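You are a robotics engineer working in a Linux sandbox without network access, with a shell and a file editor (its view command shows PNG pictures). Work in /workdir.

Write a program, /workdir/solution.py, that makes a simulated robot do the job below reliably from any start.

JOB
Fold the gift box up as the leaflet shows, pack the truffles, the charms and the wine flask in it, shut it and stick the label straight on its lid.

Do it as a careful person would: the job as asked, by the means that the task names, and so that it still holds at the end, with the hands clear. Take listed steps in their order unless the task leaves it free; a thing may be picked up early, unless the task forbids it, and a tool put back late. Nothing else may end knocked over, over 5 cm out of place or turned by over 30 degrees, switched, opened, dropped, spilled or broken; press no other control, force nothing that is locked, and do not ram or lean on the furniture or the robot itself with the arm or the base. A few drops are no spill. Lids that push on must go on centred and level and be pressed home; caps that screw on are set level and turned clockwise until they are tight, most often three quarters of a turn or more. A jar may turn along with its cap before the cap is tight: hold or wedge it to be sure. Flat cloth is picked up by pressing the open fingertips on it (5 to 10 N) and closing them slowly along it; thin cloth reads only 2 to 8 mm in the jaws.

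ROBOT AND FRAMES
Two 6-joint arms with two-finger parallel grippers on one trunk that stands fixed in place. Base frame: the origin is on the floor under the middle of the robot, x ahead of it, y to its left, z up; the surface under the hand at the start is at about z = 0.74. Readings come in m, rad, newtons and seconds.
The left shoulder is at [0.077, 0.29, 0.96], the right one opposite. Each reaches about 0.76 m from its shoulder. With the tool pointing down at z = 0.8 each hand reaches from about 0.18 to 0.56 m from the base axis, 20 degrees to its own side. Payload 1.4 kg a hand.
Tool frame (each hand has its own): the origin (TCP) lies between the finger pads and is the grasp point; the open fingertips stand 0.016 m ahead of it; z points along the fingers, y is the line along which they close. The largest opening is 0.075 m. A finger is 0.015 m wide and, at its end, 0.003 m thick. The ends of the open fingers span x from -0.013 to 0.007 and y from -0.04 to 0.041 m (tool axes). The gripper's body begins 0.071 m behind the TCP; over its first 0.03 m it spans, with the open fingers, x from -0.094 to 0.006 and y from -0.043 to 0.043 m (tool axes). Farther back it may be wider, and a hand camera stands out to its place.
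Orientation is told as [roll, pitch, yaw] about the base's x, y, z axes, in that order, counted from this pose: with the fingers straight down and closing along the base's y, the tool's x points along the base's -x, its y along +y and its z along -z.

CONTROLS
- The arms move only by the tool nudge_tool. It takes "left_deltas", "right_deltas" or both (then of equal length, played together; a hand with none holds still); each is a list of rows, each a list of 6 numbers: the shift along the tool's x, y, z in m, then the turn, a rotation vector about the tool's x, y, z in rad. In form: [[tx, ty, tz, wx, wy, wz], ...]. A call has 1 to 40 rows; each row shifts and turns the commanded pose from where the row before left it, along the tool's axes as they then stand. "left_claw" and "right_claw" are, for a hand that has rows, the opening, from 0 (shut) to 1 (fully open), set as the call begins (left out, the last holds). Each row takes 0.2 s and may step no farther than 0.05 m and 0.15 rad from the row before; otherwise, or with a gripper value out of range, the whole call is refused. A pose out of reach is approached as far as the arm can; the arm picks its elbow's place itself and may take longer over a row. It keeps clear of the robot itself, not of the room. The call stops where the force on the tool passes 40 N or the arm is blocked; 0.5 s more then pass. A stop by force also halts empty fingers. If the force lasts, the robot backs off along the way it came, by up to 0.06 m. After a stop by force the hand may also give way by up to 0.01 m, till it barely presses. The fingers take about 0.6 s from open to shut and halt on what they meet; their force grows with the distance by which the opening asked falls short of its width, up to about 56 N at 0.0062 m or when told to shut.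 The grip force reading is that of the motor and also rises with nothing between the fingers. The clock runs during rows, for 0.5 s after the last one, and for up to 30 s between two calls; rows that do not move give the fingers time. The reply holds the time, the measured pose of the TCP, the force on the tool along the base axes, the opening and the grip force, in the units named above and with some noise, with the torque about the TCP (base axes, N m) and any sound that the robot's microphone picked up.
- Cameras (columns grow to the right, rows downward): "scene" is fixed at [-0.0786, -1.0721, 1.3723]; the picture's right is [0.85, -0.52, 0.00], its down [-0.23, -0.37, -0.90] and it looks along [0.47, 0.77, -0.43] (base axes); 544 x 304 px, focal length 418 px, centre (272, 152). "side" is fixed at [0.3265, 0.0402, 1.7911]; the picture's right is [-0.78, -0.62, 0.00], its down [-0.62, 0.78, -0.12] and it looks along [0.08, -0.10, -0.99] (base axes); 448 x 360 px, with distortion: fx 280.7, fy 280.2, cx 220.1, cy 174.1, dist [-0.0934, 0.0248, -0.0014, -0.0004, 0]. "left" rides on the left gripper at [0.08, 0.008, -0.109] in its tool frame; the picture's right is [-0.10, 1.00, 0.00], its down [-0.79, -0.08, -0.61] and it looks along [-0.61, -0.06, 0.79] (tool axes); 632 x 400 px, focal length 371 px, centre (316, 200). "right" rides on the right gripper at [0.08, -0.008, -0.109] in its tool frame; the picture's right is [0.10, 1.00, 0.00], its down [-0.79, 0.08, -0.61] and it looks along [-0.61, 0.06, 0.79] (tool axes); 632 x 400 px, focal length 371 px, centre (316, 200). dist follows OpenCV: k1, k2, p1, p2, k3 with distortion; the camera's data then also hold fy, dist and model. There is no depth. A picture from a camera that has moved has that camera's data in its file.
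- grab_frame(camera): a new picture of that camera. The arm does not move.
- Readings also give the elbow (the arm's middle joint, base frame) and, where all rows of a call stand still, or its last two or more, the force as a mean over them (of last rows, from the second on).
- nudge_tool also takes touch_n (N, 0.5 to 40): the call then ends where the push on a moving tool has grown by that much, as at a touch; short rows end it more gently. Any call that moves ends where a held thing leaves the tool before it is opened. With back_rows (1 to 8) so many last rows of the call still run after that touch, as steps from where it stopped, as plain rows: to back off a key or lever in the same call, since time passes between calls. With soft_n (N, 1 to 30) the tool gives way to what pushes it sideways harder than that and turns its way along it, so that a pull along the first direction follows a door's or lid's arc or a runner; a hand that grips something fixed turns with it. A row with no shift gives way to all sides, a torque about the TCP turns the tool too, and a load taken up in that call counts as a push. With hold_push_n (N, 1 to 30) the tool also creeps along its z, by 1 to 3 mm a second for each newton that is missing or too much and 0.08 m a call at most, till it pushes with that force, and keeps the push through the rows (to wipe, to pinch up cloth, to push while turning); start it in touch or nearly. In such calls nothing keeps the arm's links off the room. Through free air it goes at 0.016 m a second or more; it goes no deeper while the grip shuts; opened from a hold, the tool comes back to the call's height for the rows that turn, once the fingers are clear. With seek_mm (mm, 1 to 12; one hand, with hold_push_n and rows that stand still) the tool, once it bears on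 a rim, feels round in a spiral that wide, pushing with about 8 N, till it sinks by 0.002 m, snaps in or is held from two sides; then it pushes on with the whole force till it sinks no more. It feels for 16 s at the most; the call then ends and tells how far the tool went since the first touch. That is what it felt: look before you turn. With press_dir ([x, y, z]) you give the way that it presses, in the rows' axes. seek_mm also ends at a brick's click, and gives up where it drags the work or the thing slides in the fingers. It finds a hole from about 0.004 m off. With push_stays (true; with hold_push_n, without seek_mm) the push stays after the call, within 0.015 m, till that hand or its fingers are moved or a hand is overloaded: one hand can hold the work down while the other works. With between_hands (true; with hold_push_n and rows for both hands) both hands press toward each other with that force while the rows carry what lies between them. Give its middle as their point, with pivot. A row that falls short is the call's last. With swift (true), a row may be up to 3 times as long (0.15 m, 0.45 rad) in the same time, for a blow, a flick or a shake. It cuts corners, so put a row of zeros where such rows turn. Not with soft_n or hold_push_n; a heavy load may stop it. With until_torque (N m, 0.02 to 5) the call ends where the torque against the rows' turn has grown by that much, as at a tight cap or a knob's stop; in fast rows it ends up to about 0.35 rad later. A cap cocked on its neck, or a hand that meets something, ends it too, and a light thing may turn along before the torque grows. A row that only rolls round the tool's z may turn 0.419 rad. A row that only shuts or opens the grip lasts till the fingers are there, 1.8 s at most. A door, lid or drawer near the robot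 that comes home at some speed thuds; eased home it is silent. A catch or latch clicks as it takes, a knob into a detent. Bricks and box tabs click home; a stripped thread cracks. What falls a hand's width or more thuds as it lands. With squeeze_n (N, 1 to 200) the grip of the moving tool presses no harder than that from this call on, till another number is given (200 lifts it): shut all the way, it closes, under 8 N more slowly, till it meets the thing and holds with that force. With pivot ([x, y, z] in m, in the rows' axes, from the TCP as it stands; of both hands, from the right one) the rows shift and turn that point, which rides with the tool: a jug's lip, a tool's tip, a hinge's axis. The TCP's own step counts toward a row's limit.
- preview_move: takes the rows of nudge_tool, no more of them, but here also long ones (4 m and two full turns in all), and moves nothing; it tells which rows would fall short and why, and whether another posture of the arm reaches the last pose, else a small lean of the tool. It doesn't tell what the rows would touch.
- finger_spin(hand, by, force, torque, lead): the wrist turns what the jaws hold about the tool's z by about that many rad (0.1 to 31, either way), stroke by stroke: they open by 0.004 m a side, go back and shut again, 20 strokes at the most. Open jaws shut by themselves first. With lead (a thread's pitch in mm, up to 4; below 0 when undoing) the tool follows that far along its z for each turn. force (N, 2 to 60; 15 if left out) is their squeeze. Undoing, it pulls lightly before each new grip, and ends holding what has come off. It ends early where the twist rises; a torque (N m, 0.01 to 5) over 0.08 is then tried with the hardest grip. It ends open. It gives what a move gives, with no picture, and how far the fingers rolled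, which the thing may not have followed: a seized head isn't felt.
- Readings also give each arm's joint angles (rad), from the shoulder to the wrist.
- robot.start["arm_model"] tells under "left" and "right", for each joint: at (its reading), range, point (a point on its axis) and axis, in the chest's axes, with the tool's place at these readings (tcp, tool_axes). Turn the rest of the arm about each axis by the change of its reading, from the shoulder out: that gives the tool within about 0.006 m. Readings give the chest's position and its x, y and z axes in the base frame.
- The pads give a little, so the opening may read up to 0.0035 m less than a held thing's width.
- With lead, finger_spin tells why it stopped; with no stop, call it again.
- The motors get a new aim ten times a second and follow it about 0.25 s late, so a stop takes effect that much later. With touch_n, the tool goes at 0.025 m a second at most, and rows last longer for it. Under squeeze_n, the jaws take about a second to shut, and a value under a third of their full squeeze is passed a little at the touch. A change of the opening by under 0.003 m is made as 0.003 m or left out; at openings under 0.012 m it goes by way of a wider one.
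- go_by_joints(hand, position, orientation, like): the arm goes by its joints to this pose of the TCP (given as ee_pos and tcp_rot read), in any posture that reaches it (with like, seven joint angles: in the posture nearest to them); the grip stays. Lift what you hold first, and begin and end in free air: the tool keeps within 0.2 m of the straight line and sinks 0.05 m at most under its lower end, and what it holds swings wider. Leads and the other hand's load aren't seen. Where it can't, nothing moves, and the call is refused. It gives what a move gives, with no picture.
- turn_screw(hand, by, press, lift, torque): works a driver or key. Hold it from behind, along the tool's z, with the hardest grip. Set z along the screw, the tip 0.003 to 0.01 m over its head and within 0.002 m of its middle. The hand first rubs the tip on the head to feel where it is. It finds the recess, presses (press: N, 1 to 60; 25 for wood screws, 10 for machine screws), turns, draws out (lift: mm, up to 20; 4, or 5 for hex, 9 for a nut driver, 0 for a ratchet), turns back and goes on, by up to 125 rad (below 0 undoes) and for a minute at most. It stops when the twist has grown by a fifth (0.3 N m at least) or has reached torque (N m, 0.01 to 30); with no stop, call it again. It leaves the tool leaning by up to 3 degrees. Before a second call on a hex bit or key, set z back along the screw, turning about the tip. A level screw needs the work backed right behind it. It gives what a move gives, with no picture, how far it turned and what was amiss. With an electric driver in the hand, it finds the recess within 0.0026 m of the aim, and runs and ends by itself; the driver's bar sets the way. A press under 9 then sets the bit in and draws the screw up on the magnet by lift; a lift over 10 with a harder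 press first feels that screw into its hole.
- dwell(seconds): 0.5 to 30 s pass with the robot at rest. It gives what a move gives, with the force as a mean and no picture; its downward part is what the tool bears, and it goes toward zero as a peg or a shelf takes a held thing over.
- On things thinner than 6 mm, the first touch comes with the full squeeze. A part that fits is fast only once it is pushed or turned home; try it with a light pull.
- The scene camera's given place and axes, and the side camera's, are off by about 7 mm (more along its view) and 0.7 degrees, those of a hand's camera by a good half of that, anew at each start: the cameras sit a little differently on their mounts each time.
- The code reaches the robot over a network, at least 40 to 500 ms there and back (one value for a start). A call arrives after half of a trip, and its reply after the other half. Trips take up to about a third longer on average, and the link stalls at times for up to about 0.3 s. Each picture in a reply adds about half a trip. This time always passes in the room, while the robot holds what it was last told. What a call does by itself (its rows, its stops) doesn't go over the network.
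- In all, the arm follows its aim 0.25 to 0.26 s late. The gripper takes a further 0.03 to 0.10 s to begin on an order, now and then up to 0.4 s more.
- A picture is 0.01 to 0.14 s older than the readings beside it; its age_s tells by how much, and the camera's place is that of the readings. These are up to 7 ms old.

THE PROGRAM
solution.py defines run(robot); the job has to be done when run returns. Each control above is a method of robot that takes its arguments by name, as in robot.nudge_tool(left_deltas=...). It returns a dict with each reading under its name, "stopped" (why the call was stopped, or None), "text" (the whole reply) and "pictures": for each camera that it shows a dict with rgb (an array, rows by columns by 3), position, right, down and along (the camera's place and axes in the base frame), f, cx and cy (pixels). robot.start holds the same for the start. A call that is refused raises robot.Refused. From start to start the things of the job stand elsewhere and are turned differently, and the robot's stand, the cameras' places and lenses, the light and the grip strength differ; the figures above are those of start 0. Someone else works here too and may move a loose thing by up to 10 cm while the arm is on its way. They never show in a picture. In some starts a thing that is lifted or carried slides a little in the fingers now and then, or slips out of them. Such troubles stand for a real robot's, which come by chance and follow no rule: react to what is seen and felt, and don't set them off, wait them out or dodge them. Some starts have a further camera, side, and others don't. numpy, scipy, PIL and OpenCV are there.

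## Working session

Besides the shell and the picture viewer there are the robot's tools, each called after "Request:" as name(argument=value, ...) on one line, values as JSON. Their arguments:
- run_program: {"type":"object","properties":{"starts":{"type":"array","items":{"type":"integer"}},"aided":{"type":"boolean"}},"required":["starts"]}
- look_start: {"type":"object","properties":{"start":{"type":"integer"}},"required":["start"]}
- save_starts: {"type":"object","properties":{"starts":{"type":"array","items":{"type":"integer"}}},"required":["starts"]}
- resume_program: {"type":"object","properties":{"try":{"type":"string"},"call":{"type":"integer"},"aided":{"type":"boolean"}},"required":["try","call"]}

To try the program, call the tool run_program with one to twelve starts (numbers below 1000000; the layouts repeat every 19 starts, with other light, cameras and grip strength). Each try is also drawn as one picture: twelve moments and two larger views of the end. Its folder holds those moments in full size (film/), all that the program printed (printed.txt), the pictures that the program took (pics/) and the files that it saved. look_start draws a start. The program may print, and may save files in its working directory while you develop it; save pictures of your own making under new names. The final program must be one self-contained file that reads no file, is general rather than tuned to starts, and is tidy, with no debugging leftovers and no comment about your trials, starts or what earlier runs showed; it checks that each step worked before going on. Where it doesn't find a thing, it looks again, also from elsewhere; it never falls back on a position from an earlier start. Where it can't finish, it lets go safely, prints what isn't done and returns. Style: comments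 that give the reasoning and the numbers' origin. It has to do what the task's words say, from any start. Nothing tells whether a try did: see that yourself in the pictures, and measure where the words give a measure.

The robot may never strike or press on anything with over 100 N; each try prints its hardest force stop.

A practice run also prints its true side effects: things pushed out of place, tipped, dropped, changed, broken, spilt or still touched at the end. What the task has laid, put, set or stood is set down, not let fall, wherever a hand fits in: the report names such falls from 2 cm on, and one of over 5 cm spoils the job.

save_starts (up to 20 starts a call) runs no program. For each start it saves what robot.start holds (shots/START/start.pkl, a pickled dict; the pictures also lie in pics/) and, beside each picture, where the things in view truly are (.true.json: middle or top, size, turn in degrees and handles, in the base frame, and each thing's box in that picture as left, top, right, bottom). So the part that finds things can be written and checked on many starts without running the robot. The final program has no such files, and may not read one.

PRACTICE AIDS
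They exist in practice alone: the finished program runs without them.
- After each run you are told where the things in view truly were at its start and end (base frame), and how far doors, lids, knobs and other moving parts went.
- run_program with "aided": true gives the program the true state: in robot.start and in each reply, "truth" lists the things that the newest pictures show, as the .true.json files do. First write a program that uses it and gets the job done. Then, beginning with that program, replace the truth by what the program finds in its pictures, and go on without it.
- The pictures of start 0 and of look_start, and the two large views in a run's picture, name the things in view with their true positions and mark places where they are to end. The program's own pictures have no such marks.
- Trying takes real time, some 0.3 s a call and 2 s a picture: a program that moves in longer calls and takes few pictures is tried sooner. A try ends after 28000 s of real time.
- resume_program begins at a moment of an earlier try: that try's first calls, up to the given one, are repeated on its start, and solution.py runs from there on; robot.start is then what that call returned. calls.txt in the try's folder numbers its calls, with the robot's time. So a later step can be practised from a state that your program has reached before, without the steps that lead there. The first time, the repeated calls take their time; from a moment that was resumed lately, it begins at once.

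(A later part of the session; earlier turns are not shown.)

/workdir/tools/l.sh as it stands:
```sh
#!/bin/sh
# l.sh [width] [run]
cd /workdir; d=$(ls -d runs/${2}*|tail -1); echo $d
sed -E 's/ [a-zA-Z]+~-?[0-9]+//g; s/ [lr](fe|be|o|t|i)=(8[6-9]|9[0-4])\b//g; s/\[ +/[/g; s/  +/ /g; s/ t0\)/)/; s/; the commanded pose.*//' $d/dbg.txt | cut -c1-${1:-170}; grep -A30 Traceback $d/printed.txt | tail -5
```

Request:
resume_program(try="087_start7", call=77, aided=true)

```text
start 7: the program ran to its end; ended at 221 s after 30 calls; force stops 0; side effects: gift box front is still touched; picture: runs/092_start7/film.png
truly, at the start (base frame, m): gift box middle [0.383, 0.024, 0.741], turned -70.0 degrees; truffles middle [0.388, 0.352, 0.753], turned 74.0 degrees; gift box inside top [0.387, 0.026, 0.743], turned -70.0 degrees; charms middle [0.47, 0.328, 0.753], turned 74.0 degrees; wine flask middle [0.307, 0.376, 0.755], turned 164.0 degrees; label middle [0.395, -0.358, 0.815], turned -105.0 degrees; gift box left inner wall middle [0.313, 0.218, 0.741], turned to 0.0 degrees (shut 90.0, open 0.0); gift box left wall top middle [0.326, 0.182, 0.741], turned to 0.0 degrees (shut 90.0, open 0.0); gift box left outer wall middle [0.339, 0.146, 0.741], turned to -0.0 degrees (shut 90.0, open 0.0); gift box front wall middle [0.297, -0.007, 0.741], turned to 0.0 degrees (shut 90.0, open 0.0); gift box right front ear middle [0.338, -0.115, 0.741], turned to -0.0 degrees (shut 90.0, open 0.0); gift box left back ear middle [0.429, 0.164, 0.741], turned to 0.0 degrees (shut 90.0, open 0.0); gift box left front ear middle [0.259, 0.101, 0.741], turned to -0.0 degrees (shut 90.0, open 0.0); gift tray middle [0.388, 0.352, 0.746], turned 74.0 degrees;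 gift box right outer wall middle [0.428, -0.097, 0.741], turned to -0.0 degrees (shut 90.0, open 0.0); gift box left lid wing middle [0.517, 0.189, 0.741], turned to 0.0 degrees (shut 90.0, open 0.0)
truly, at the end (base frame, m): gift box middle [0.333, -0.014, 0.742], turned -95.0 degrees; truffles middle [0.388, 0.352, 0.753], turned 74.0 degrees; gift box inside top [0.337, -0.014, 0.743], turned -95.0 degrees; charms middle [0.47, 0.328, 0.753], turned 74.0 degrees; wine flask middle [0.307, 0.376, 0.755], turned 164.0 degrees; label middle [0.395, -0.358, 0.815], turned -105.0 degrees; gift box right front ear middle [0.264, -0.123, 0.776], turned to -8.6 degrees (shut 90.0, open 0.0); gift box front wall middle [0.277, -0.009, 0.777], turned to 89.3 degrees (shut 90.0, open 0.0); gift box right outer wall middle [0.323, -0.142, 0.742], turned to 0.0 degrees (shut 90.0, open 0.0); gift box right wall top middle [0.32, -0.181, 0.742], turned to 0.0 degrees (shut 90.0, open 0.0); gift box right back ear middle [0.399, -0.134, 0.77], turned to 0.2 degrees (shut 90.0, open 0.0); gift box left front ear middle [0.281, 0.105, 0.776], turned to -11.8 degrees (shut 90.0, open 0.0); gift box right inner wall middle [0.317, -0.219, 0.742], turned to -0.0 degrees (shut 90.0, open 0.0); gift box back wall middle [0.409, -0.02, 0.771], turned to 56.5 degrees (shut 90.0, open 0.0); gift box left wall top middle [0.347, 0.154, 0.742], turned to -0.0 degrees (shut 90.0, open 0.0); gift box left outer wall middle [0.344, 0.115, 0.742], turned to 0.0 degrees (shut 90.0, open 0.0)
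truly, parts that move: gift box left inner wall turns from 90 (shut) to 0 (open) degrees: 0 at the start, 0 to 0 on the way, 0 at the end; gift box left wall top turns from 90 (shut) to 0 (open) degrees: 0 at the start, 0 to 0 on the way, -0 at the end; gift box left outer wall turns from 90 (shut) to 0 (open) degrees: -0 at the start, -0.4 to 0.1 on the way, 0 at the end; gift box front wall turns from 90 (shut) to 0 (open) degrees: 0 at the start, -53.4 to 148 on the way, 89.3 at the end; gift box right front ear turns from 90 (shut) to 0 (open) degrees: -0 at the start, -27.4 to 0.9 on the way, -8.6 at the end; gift box left back ear turns from 90 (shut) to 0 (open) degrees: 0 at the start, 0 to 0.3 on the way, 0 at the end; gift box left front ear turns from 90 (shut) to 0 (open) degrees: -0 at the start, -27.4 to -0 on the way, -11.8 at the end; gift box right outer wall turns from 90 (shut) to 0 (open) degrees: -0 at the start, -3.9 to 0.6 on the way, 0 at the end
```

```bash
cd /workdir && tools/l.sh 170
```

```text
runs/092_start7
 c78 R [-37 -62 20]>[-36 -62 21] F[1 1 10] w2 | B=42 F=133 box(315 -20 y0)
 c79 L [-16 55 46]>[-16 56 46] F[-3 -1 8] w0 | B=42 F=134 box(315 -20 y-1)
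 c80 R [-37 -62 20]>[-37 -62 20] F[2 0 -1] w22 L [-12 55 41]>[-11 57 41] F[-3 0 8] w0 | B=41 F=140 lfe=-5 rfe=-5 box(316 -20 y-1)
 c81 R [-2 -161 86]>[-1 -160 85] F[2 0 -1] w22 | F=140 b=56 lfe=-7 rfe=-7 box(316 -20 y-1)
 c82 L [-6 55 34]>[-7 57 35] F[-6 0 18] w0 | F=145 b=56 lfe=-17 rfe=-17 box(316 -20 y-1)
 c85 L [-6 55 34]>[-6 57 34] F[-3 -1 10] w0 | F=148 b=56 lfe=-27 rfe=-27 box(316 -20 y-1)
 c86 L [-77 105 133]>[-77 105 132] F[0 -1 -2] w0 | F=88 b=57 lfe=-12 rfe=-12 box(323 -19 y-3)
 c87 L [-30 150 145]>[-30 150 145] F[-1 1 0] w74 | b=57 lfe=-12 rfe=-12 box(323 -19 y-3)
 look L v31 q0.93 e(-10.6 1.5 y1.7) F+8 rfe+12 lfe+12 B+11 L-11 sh [-2.6 -0.4 -12.0]
95.63915823002536 box(323 -19 y-3)
SAVED f150 call 89 t=180
 c90 R [-56 -62 28]>[-56 -62 28] F[-1 0 2] w28 | B=55 F=88 lfe=-12 rfe=-12 box(323 -19 y-3)
 c91 R [-56 -62 28]>[-56 -62 28] F[0 0 1] w2 | B=56 F=89 lfe=-12 rfe=-9 box(319 -17 y-1)
 c92 R [-56 -62 28]>[-55 -64 27] F[-1 0 8] w2 | B=56 F=89 lfe=-12 rfe=-9 box(319 -16 y-1)
 c93 R [-37 -62 20]>[-37 -63 20] F[0 -3 8] w2 | B=43 F=133 lfe=-12 rfe=-9 box(319 -16 y-1)
 c94 L [-16 55 46]>[-13 57 45] F[1 -1 0] w0 | B=43 F=133 lfe=-12 rfe=-9 box(319 -16 y-1)
 c95 R [-37 -62 20]>[-38 -62 20] F[2 0 -1] w22 L [-12 55 41]>[-9 58 39] F[-2 1 2] w0 | B=42 F=135 lfe=-12 rfe=-9 box(320 -16 y-2)
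 c96 R [-2 -161 86]>[-1 -160 85] F[2 0 -1] w22 | F=134 b=56 lfe=-12 rfe=-9 box(322 -16 y-2)
 c97 L [-2 55 26]>[-2 58 26] F[-3 2 10] w0 | F=145 b=58 lfe=-18 rfe=-18 box(326 -16 y-3)
 c100 L [-2 55 26]>[-2 58 25] F[-1 1 8] w0 | F=146 b=58 lfe=-22 rfe=-22 box(326 -16 y-3)
 c101 L [-77 105 133]>[-77 105 133] F[-1 2 0] w0 | B=55 F=88 lfe=-12 rfe=-12 box(341 -17 y-7)
 c102 L [-30 150 145]>[-30 151 146] F[-1 1 0] w75 | F=88 b=58 lfe=-12 rfe=-12 box(341 -17 y-7)
 look L v34 q0.80 e(-13.1 -0.5 y2.7) F+14 rfe+12 lfe+12 B-5 L-12 sh [-7.5 3.3 -2.9]
101.26040090922268 box(341 -17 y-7)
SAVED f158 call 104 t=213
 c105 R [-56 -62 28]>[-57 -62 28] F[-2 -2 0] w28 | B=55 F=88 lfe=-12 rfe=-12 box(341 -17 y-7)
 c106 R [-56 -62 28]>[-56 -62 28] F[0 0 0] w2 | B=56 F=89 lfe=-12 rfe=-9 box(334 -14 y-4)
 c107 R [-56 -62 28]>[-57 -64 27] F[1 0 12] w2 | B=56 F=89 lfe=-12 rfe=-9 box(333 -14 y-5)
```

```bash
cd /workdir; ls; wc -l src/*.py; cat dev/j3.py
```

```text
__pycache__
dev
old
pics
runs
shots
solution.py
src
start0
tools
v
  180 src/a_geom.py
  221 src/b_arm.py
  365 src/c_vision.py
  288 src/d_worker.py
  430 src/e_fold.py
  310 src/f_pack.py
   12 src/g_run.py
  117 src/x_dev.py
 1923 total

def run(robot):
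    g=self=robot.g=Dev(robot,'087_start7/s2',77);g.watch=('x',);g.stage='x'
    def on(a,push=0.,gap=2):
        p,n=on_panel('front',{'front':a},-116.5,55,gap)
        return Way(attitude(-90,-15,15),p,force=push*(n+(0,0,-.6)),step=6)
    for top in (150,158):
        g.go(RIGHT,[front_grip(RIGHT,tilt=t).but(force=(0,0,-6)) for t in (15,30,44)])
        g.go(LEFT,[on(134,0,50).but((0,60,40),step=40),on(134,0,40).but(step=25),on(134,0,10).but(step=12),on(135,3)],0)
        w=front_grip(RIGHT,tilt=44)
        g.both({RIGHT:[w.but(rest=2),w.but(rest=1)],LEFT:[on(136,3),on(141,4)]},{RIGHT:22})
        g.go(RIGHT,[w.but(back=58),w.but((0,-70,30),58)]);g.holds.pop(RIGHT)
        g.go(LEFT,[on(146,5),on(top,5).but(rest=2)]);g.view(None);g.wait(4);g.go(LEFT,[on(top,5)])
        g.go(LEFT,[on(140,2),on(128,1),on(110,0,4),on(95,0,15).but(step=12),on(95,0,25).but((0,50,70),step=25)])
        g.box.angles['front']=84;g.look(LEFT,{**LOOSE,'front':9});dbg(g.box.angles['front'],g.ttext());g.save('f%d'%top)
        g.take_front(RIGHT,front_grip(RIGHT),8)
```

```bash
cd /workdir; cat src/e_fold.py
```

```text
# ---------------------------------------------------------------- folding floor and walls

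# The creases are stiff, and spring back by half of their turn or by some 60 degrees,
# whichever is less. So each is bent well past its place, with the box held against it.

def on_panel(name, angles, X, Y, gap=0.0):
    """A point of the flat blank, `gap` outside the folded panel, and the panel's inward normal."""
    T = panel_poses(angles)[name]
    return apply(T, (X, Y, -gap)), T[:3, 2]


def front_grip(s, out=30, Y=62, z=28, tilt=0):
    """The jaws on the front wall; the wrist leans `out` to leave room for the other arm."""
    R = expm([0, np.radians(tilt), 0]) @ attitude(-90 * s, 0, out * s)
    return Way(R, (-56.5 + z * sind(tilt), Y * s, z * cosd(tilt)), step=15)


def wall_grip(s):
    """The jaws deep on a rolled side wall, near its front end and so clear of the lid."""
    return Way(attitude(0, -8, 0), (-26, 90 * s, 10), step=15)


LOOSE = {"back": 9, "lid": 4}           # how far they stray, till the side walls hold them


class Folder(Worker):
    """Folds the blank into an open box."""

    def attempt(self, what, step, *arguments, tries=3):
        """Runs a step, which checks its own result, till it has worked."""
        for _ in range(tries):
            try:
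                return step(*arguments)
            except Trouble as trouble:
                why = trouble
                for s in NAME:
                    if s in self.holds:
                        self.hold(s, 8)
                    elif self.arm[s].way.p[2] < TABLE_Z + 160:
                        self.withdraw(s)
        raise Trouble("%s: %s" % (what, why))

    def check(self, side, crease, expected, least, creases=None, spot=NEAR):
        """Looks whether a crease has stayed bent."""
        self.box.angles[crease] = expected
        views = self.look(side, {crease: 7, **(creases or {})}, spot)
        self.box.measure(views, crease, np.arange(-100, 31, 5))
        if self.box.angles[crease] < least:
            raise Trouble("the crease has not stayed bent")

    # ------------------------------------------------------------ holding the box

    def take(self, side, way, approach, opening, push):
        self.go(side, approach + [way], opening)
        self.go(side, [way.but(rest=3)], 0)
        self.holds[side] = self.box.frame, way
        self.hold(side, push)

    def hold(self, side, push):
        """Presses the held box on the table, where friction keeps it in place."""
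        self.go(side, [self.holds[side][1].but(force=(0, 0, -push), rest=1)])

    def take_front(self, side, way, push):
        self.take(side, way, [way.but((-5, 15 * side, 35), 65, step=40), way.but(back=50)], 28, push)

    def take_wall(self, side, push):
        way = wall_grip(side)
        self.take(side, way, [way.but(back=85, step=40, rest=2)], 34, push)

    def let_go(self, side):
        way = self.holds[side][1]
        self.hold(side, 0)
        self.go(side, [way.but(rest=2), way.but(back=(95 - way.p[2]) / -way.R[2, 2])], 27)
        del self.holds[side]

    def carry(self, side, preferred, work, push):
        """Slides the held box to a place that suits `work`, near `preferred` = (x, y, yaw)."""
        place, (frame, way) = self.find_place(preferred, work), self.holds[side]
        beside = (0, -150 * side, 0)
        if np.linalg.norm(apply(place, beside) - apply(self.box.frame, beside)) > 30:
            self.park(-side)
        self.holds[side] = place @ inv(self.box.frame) @ frame, way
        self.box.frame = place
        self.go(side, [way.but((0, 0, 2)), way.but(force=(0, 0, -push), rest=2)])

    # ------------------------------------------------------------ the front and back walls

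    def make_room(self, s):
        """Pushes the blank away from the robot, if the shelf bars hand s from its front edge.

        Gives whether it had to.
        """

        def barred(frame, spare):
            # The hand's hulls are 16 mm too generous on this side.
            way = Way(attitude(-90 * s, -17), (-134, 48 * s, 0), (0, -20 * s, 16))
            return self.arm[s].shortfall([way], frame, 0, 40) > 16 - spare

        start, yaw = self.box.frame, yaw_of(self.box.frame)
        if not barred(start, 3):
            return False
        # Askew, the blank is shorter from front to back.
        for turned in yaw - s * np.arange(0, 30, 3):
            goals = [planar(start[0, 3] + dx, start[1, 3], turned) for dx in range(0, 160, 4)]
            goal = next((goal for goal in goals if not barred(goal, 8)), start)
            if apply(goal, self.box.outline["tuck"])[:, 0].max() < self.room[1]:
                break
        # A fingertip in each of two opposite corners between ear and flap steers it fully.

        def corner(h, gap, z, squeeze=0.0, step=40):
            inward = np.array([h * s, -h, 0])
            return Way(attitude(-90 * h, 4), (-61.5 * h * s, 147 * h, z) - gap * inward,
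                       force=squeeze * inward - (0, 0, 2.5 * (z == 0)), step=step)

        self.both({h: [corner(h, 14, 110), corner(h, 14, 20)] for h in NAME}, {h: 0 for h in NAME})
        for h in NAME:
            self.touch(h, corner(h, 0, 0).R, corner(h, 14, 0).p[:2], force=7)
        paths = {h: [corner(h, 14, 0).within(start), corner(h, 0, 0, 3, 5).within(start)] for h in NAME}
        for t in np.linspace(0, 1, 7)[1:]:
            frame = planar(*((1 - t) * start + t * goal)[:2, 3], (1 - t) * yaw + t * yaw_of(goal))
            for h in NAME:
                paths[h].append(corner(h, 0, 0, 3, 8).within(frame))
        self.both(paths, frame=BASE)
        self.box.frame = goal
        self.both({h: [corner(h, 0, 0, 3).but(rest=3), corner(h, 6, 1, step=5), corner(h, 10, 15, step=7),
                       corner(h, 14, 110)] for h in NAME})
        return True

    def lift_front(self):
        """Raises the front wall off the table and takes it in the jaws; gives that hand.

        Nothing fits under the flat card. So one hand pins the floor while a fingertip of the
        other bears on the wall's cut edge and lifts it by friction, till it slips off near
        30 degrees. The wall then stays high enough for the fingertip to get under it.
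        """
        for k in range(3):
            s = LEFT if yaw_of(self.box.frame) < 0 else RIGHT
            self.park(-s)
            self.look(s, {"front": 5}, (-60, 150, 110))
            if k:       # the last push fell short, so the leaflet may be in the way
                self.room[1] = apply(self.box.frame, self.box.outline["tuck"])[:, 0].max()
            if not self.make_room(s):
                break
        lean, pad, Y = attitude(50 * s, 11, -37 * s), (0, -20 * s, 16), 48 * s

        def pin(push, against=0.0):
            return Way(lean, (-3, 12 * s, 1.5), lowest(lean), (-against, 0, -push))

        def beside(tilt, X, z, force=(0, 0, 0), step=40):
            return Way(attitude(-90 * s, -tilt), (X, Y, z), pad, force, step)

        def lifting(angle, tilt, push, up=0.0, under=0.0):
            X = -56.5 - 71 * cosd(angle) + under * np.tan(np.radians(tilt))
            return beside(tilt, X, 71 * sind(angle) - under, (push, 0, up))

        self.both({-s: [pin(0).but((3, -82 * s, 120)), pin(0).but((0, 0, 18))],
                   s: [beside(4, -136, 100).but((0, 40 * s, 0)), beside(4, -136, 20)]}, {-s: 0, s: 40})
        self.touch(-s, lean, pin(0).p[:2], 1.5, lowest(lean))
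        self.both({-s: [pin(21)], s: [beside(4, -135, 15)]})
        self.touch(s, attitude(-90 * s, -4), (-135, Y), 0, pad, 7)
        self.go(s, [beside(4, -135, 0, (0, 0, -4)), beside(4, -125, 0, (3, 0, -4), 4).but(rest=1)])
        # The crease takes up to 4.5 N at the edge, and the friction there is 0.5: hence 9 N.
        self.both({s: [beside(4, -127.5, 0, (push, 0, -3)) for push in (4.5, 6, 7.5, 9)],
                   -s: [pin(21, against) for against in (2.3, 3.5, 4.7, 5.9)]})
        self.go(s, [lifting(angle, 4 + angle / 3, 9, min(angle / 4, 2)) for angle in range(3, 28, 3)])
        self.both({s: [lifting(27, 15, 4), lifting(24, 16, 0, 0, -3), beside(17, -134, 25),
                       beside(17, -134, 4, step=9)], -s: [pin(17, 3), pin(17)]})
        self.touch(s, attitude(-90 * s, -17), (-133, Y), 0, pad, 6)
        self.both({s: [lifting(4, 17, push, 0, 4) for push in (1, 3, 5, 6)],
                   -s: [pin(17, against) for against in (1, 2, 3, 4)]})
        self.go(s, [lifting(angle, 17, 6, 2, 4) for angle in (8, 12, 17, 22, 27)])
        self.both({s: [lifting(angle, 18, push, 1, under) for angle, push, under in
                       ((33, 5.5, 4), (40, 5, 5), (47, 4, 8), (54, 3.5, 13), (62, 3, 22))],
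                   -s: [pin(17, against) for against in (4, 3, 3, 2, 2)]})
        way = front_grip(s, tilt=-18)
        self.both({s: [way.but(step=8, rest=1)], -s: [pin(12)]}, {s: 20})
        self.go(s, [way.but(rest=3)], 0)
        self.go(-s, [pin(0), pin(0).but((13, -82 * s, 100))])
        self.holds[s] = self.box.frame, way
        try:
            self.check(-s, "front", 72, 50)
        except Trouble:
            self.let_go(s)
            raise
        return s

    def flip(self):
        """Creases the back wall, which is too stiff to lift by friction with the lid on it.

        The left hand pins it, and the right swings the floor up and over it by the front wall.
        """
        lean = attitude(-90, 20, 40)
        pin = Way(lean, (112, 82, 1.5), lowest(lean))

        def swung(angle, inward, onward):
            radial, tangent = np.array([-cosd(angle), 0, sind(angle)]), np.array([sind(angle), 0, cosd(angle)])
            way = front_grip(RIGHT, z=27, tilt=min(angle / 3 - 5, 8))
            return way.but((113, 0, 1) + 113 * radial, force=onward * tangent - inward * radial, step=12)

        self.go(LEFT, [pin.but((5, 48, 90)), pin.but((0, 0, 14))], 0)
        self.touch(LEFT, lean, pin.p[:2], 1.5, pin.point)
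        self.go(LEFT, [pin.but(force=(0, 0, -19))])
        # The two creases take 5 N at the front wall. The inward force keeps the hinge on the table.
        self.go(RIGHT, [swung(angle, min(angle / 7, 10), min(3 + angle / 16, 7.5)) for angle in range(6, 103, 6)])
        for onward in (7.5, 10, 12.5, 15):
            self.go(RIGHT, [swung(102, 10, onward).but(rest=3)])
            if apply(inv(self.frame(RIGHT)) @ self.arm[RIGHT].true(), TIP)[0] > swung(102, 0, 0).p[0]:
                break
        # From here on the floor presses the crease on the table, and the pin is in its way.
        self.go(RIGHT, [swung(105, 14, 7)])
        self.go(LEFT, [pin.but((38, 58, 70)), Way(attitude(-45, -10, 20), (130, 270, 190), pin.point)])
        self.go(RIGHT, [swung(angle, 14 - (angle - 110) / 5, 5) for angle in range(110, 147, 6)])
        self.wait(5)
        self.go(RIGHT, [swung(angle, 3 * (angle > 60), -1) for angle in range(130, -1, -10)])
        self.hold(RIGHT, 10)
        self.box.angles["lid"] = 3
        self.check(LEFT, "back", 62, 45, LOOSE)

    # ------------------------------------------------------------ the ears

    def fold_back_ear(self, s, top):
        """Pushes the ear round from behind."""
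        ear, rest = ("back ear", s), self.box.angles["back"]

        def at(wall, angle, yaw, lean_x, lean_y, push=0.0, gap=4):
            p, normal = on_panel(ear, {"back": wall if s == LEFT else min(wall, rest + 4), ear: angle}, 83, 128 * s, gap)
            return Way(attitude(yaw * s, lean_x, lean_y * s), p, force=push * normal, step=7)

        # The hand lies low, so that its body passes under the lid's wing.
        behind = at(rest, 0, 10, 0, 55, gap=17)
        self.go(s, [behind.but((-10, 80 * s, 70), step=40), behind.but((0, 30 * s, 16), step=20), behind], 0)
        # Till the left side wall holds it, the push draws the back wall up as well.
        self.go(s, [at(rest + 10, 0, 10, 0, 56, 1), at(90, 0, 12, -3, 57, 2), at(90, 30, 25, -12, 54, 3),
                    at(90, 60, 42, -21, 47, 2), at(90, 90, 55, -26, 40, 2), at(88, 115, 60, -28, 38, 2),
                    at(84, top, 60, -29, 37, 2)])
        self.wait(3)
        clear = at(90, 85, 55, -26, 40, gap=12)
        self.go(s, [at(88, 110, 60, -28, 38), clear, clear.but((-10, 70 * s, 70), step=20)])
        self.check(s, ear, top - 62, 55, LOOSE)

    def fold_front_ear(self, s):
        ear = "front ear", s

        def at(angle, yaw, lean_x, lean_y, push=0.0, gap=4):
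            p, normal = on_panel(ear, {"front": min(self.box.angles["front"] + 3, 90), ear: angle}, -98.5, 126 * s, gap)
            return Way(attitude(yaw * s, lean_x, lean_y * s), p, force=push * normal, step=8)

        before = at(0, -70, -10, 25, gap=15)
        self.go(s, [before.but((0, 50 * s, 90), step=40), before.but(step=15)], 0)
        self.go(s, [at(0, -70, -10, 25, 2), at(22, -65, -12, 25, 3), at(45, -60, -14, 25, 3),
                    at(68, -55, -12, 27, 2), at(90, -50, -10, 30, 2), at(115, -50, -8, 33, 2),
                    at(144, -50, -8, 38, 2)])
        self.wait(3)
        clear = at(85, -50, -10, 30, gap=12)
        self.go(s, [at(110, -50, -8, 33), clear, clear.but((0, 50 * s, 80), step=20)])
        self.check(s, ear, 80, 55, LOOSE)

    # ------------------------------------------------------------ the side walls

    def raise_flap(self, s):
        """The holding hand tips the box, so that the other can fork the flap and crease it."""
        grip = self.holds[-s][1]
        lift = (1, 0, 16) if s == LEFT else (0, 0, 1)

        def fork(Y, z, lean=48, force=(0, 0, 0), step=12):
            return Way(attitude(0, 0, lean * s), (-15, Y * s, z), (0, 32.5 * s, 16), force, step)

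        def at(angle, radius, lean, push=0.0):
            return fork(93.4 + radius * cosd(angle) + 1.5 * sind(angle),
                        1.5 + radius * sind(angle) - 1.5 * cosd(angle), lean,
                        (0, -s * push * sind(angle), push * cosd(angle)))

        self.both({-s: [grip.but(lift).within(about((0, -93 * s, 0), (4.8 * s, 0, 0)))],
                   s: [fork(255, 90, step=40)]}, {s: 65})
        self.go(s, [fork(254, 12, step=25), fork(220, 11, step=8)])
        self.both({-s: [grip.but((0, 0, 2)), grip.but(force=(0, 0, -10))],
                   s: [at(7, 125, 48), at(12, 122, 48, 0.5)]})
        # The fork moves in toward the crease: pushed at its end, the flap would bend at the next one.
        self.go(s, [at(20, 112, 48, 1), at(30, 102, 48, 2), at(45, 97, 45, 2), at(60, 95, 38, 2),
                    at(78, 95, 30, 2)])
        self.wait(3)
        self.go(s, [at(55, 97, 40), at(35, 105, 48), at(25, 135, 48), at(22, 165, 48), at(45, 200, 40)])
        self.box.angles.update({("top", s): 4, ("inner", s): 3})
        self.check(s, ("outer", s), 26, 14, {**LOOSE, ("top", s): 7}, FAR)

    def roll_wall(self, s):
        """Stands the outer wall up, and turns the inner wall over it into the box."""
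        angles = self.box.angles
        end = on_panel(("inner", s), angles, 0, 240 * s)[0]
        under = min(22, np.degrees(np.arctan2(end[2], abs(end[1]) - 93.4)) - 8)

        def stick(angle, radius, lean, push=0.0):
            normal = np.array([0, -s * sind(angle), cosd(angle)])
            p = (-36, s * (93.4 + radius * cosd(angle)), 1.5 + radius * sind(angle))
            return Way(attitude(0, -7, lean * s), p - 5 * normal, force=push * normal, step=12)

        def over(angle, radius, lean, push=3.0):
            normal = np.array([0, -s * sind(angle), cosd(angle)])
            p = (-36, s * (90 + radius * cosd(angle)), 72 + radius * sind(angle))
            return Way(attitude(0, -7, lean * s), p - 3 * normal, (0, -39 * s, 16), push * normal, 10)

        self.go(s, [stick(45, 200, 40).but(step=40), stick(under - 2, 170, 40), stick(under, 128, 40)], 0)
        self.go(s, [stick(45, 126, 40, 1), stick(60, 124, 36, 1.5), stick(75, 122, 28, 1.5),
                    stick(90, 120, 22, 2), over(100, 50, 20, 0).but((0, 2 * s, 0))])
        # Opened, the inner finger goes on with the flap while the outer one stays outside the box.
        self.go(s, [over(100, 50, 20, 0).but(rest=2)], OPENING)
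        self.go(s, [over(110, 45, 20), over(130, 42, 18), over(150, 42, 15), over(170, 42, 12),
                    over(190, 48, 8), over(210, 54, 4)])

    def pinch_wall(self, s):
        """Presses the two layers together, which also grips the ears between them."""
        grip = wall_grip(s).but((0, 0, 28))
        for width in (55, 40, 25):
            self.go(s, [grip.but((0, s * min(5 - width / 2, 0), 0), rest=1)], width)
        self.go(s, [grip.but((0, -2 * s, 0), rest=3)], 0)
        self.holds[s] = self.box.frame, grip
        self.box.angles.update({(name, s): 90 for name in ("outer", "top", "inner", "front ear", "back ear")})
        self.hold(s, 6)

    def right_back_wall(self):
        """Takes the folded right ear and presses it down, which draws the back wall upright.

        The left hand eases its pinch so far that the other ear can slide.
        """
        ear, rest = ("back ear", RIGHT), self.box.angles["back"]

        def at(wall, push=0.0):
            T = panel_poses({"back": wall, ear: min(self.box.angles[ear], 88)})[ear]
            z, x = np.array([-cosd(50), sind(50), 0]), np.array([-sind(50), -cosd(50), 0])
            return Way(T[:3, :3] @ np.c_[x, np.cross(z, x), z], apply(T, (90, -128, 1.3)), (0, 0, 0),
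                       (0, 0, -push), 5)

        way = at(rest)
        self.go(RIGHT, [way.but((0, -40, 30), 70, step=40), way.but(back=55, step=15), way.but(step=12)], 30)
        self.go(RIGHT, [way.but(rest=3)], 0)
        self.holds[RIGHT] = self.box.frame, way
        self.go(LEFT, [self.holds[LEFT][1].but(rest=4)], 0, squeeze_n=18)
        for wall in np.linspace(rest, 90, 5):
            self.go(RIGHT, [at(wall, 14).but(rest=1)])
        self.holds[RIGHT] = self.holds[RIGHT][0], at(90)
        self.hold(RIGHT, 18)
        self.box.angles["back"] = 89

    def lock_wall(self, s):
        """Slides down the pinched wall, till the tabs click into the floor."""
        (frame, high), grip, clicks = self.holds[s], wall_grip(s), self.clicks
        for _ in range(2):
            self.go(s, [high.but(rest=3)], 0, squeeze_n=18)
            self.go(s, [grip.but(force=(0, 0, -20), step=4, rest=1)])
            self.go(s, [grip.but(rest=2)], 0, squeeze_n=200)
            self.holds[s] = frame, grip
            if self.clicks > clicks:
                return
            raise Trouble("the %s wall's tabs don't click home" % NAME[s])

    def seat_wall(self, s):
        """Presses the wall's top down on the ears, which sets the front and back walls square."""
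        R = wall_grip(s).R
        above = Way(R, (-30, 89 * s, 92), lowest(R))
        self.go(s, [above.but(rest=1), above.but((8, -2 * s, -10), rest=1)], 0)
        self.go(s, [above.but((8, -2 * s, -17), force=(0, 0, -18), step=3, rest=3), above.but(step=8)])

    # ------------------------------------------------------------ in the leaflet's order

    def raise_walls(self):
        s = self.attempt("raising the front wall", self.lift_front)

        def work(job):
            job.holds[s] = job.holds[s][0], front_grip(s)
            job.hold(s, 6)
            job.box.angles["front"] = 90
            job.look(-s, {"front": 3})
            if s == LEFT:
                job.take_front(RIGHT, front_grip(RIGHT), 6)
                job.let_go(LEFT)
                job.look(LEFT, {"front": 3})
            job.attempt("raising the back wall", job.flip)

        self.holds[s] = self.holds[s][0], front_grip(s, tilt=-4)
        self.carry(s, (310, -20, 0), work, 0)
        work(self)

    def fold_left_ears(self):
        def work(job):
            job.look(LEFT, LOOSE)
            job.attempt("folding an ear", job.fold_back_ear, LEFT, 138)
            job.attempt("folding an ear", job.fold_front_ear, LEFT)
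            job.attempt("raising the left wall", job.raise_flap, LEFT)

        self.carry(RIGHT, (330, -10, 0), work, 8)
        work(self)

    def fold_left_side(self):
        def work(job):
            job.holds[RIGHT] = job.holds[RIGHT][0], front_grip(RIGHT, tilt=-2)
            job.hold(RIGHT, 12)
            job.look(LEFT, {**LOOSE, "front": 3, ("outer", LEFT): 4})
            job.roll_wall(LEFT)
            job.pinch_wall(LEFT)
            job.let_go(RIGHT)
            job.look(RIGHT, {**LOOSE, "front": 5})
            job.attempt("folding an ear", job.fold_back_ear, RIGHT, 146)
            job.right_back_wall()
            job.lock_wall(LEFT)
            job.let_go(RIGHT)

        self.carry(RIGHT, (330, 0, 2), work, 8)
        work(self)

    def fold_right_side(self):
        def work(job):
            job.look(RIGHT, {"front": 3, "back": 3, "lid": 4})
            job.attempt("folding an ear", job.fold_front_ear, RIGHT)
            job.attempt("raising the right wall", job.raise_flap, RIGHT)
            job.roll_wall(RIGHT)
            job.pinch_wall(RIGHT)
            job.lock_wall(RIGHT)
            for s in NAME:
                job.hold(-s, 8)
                job.let_go(s)
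                job.seat_wall(s)
                if s == LEFT:
                    job.take_wall(s, 8)
            job.box.angles.update(front=89, back=89, lid=0)

        self.carry(LEFT, (330, 50, 0), work, 8)
        work(self)
        self.park(RIGHT)
```

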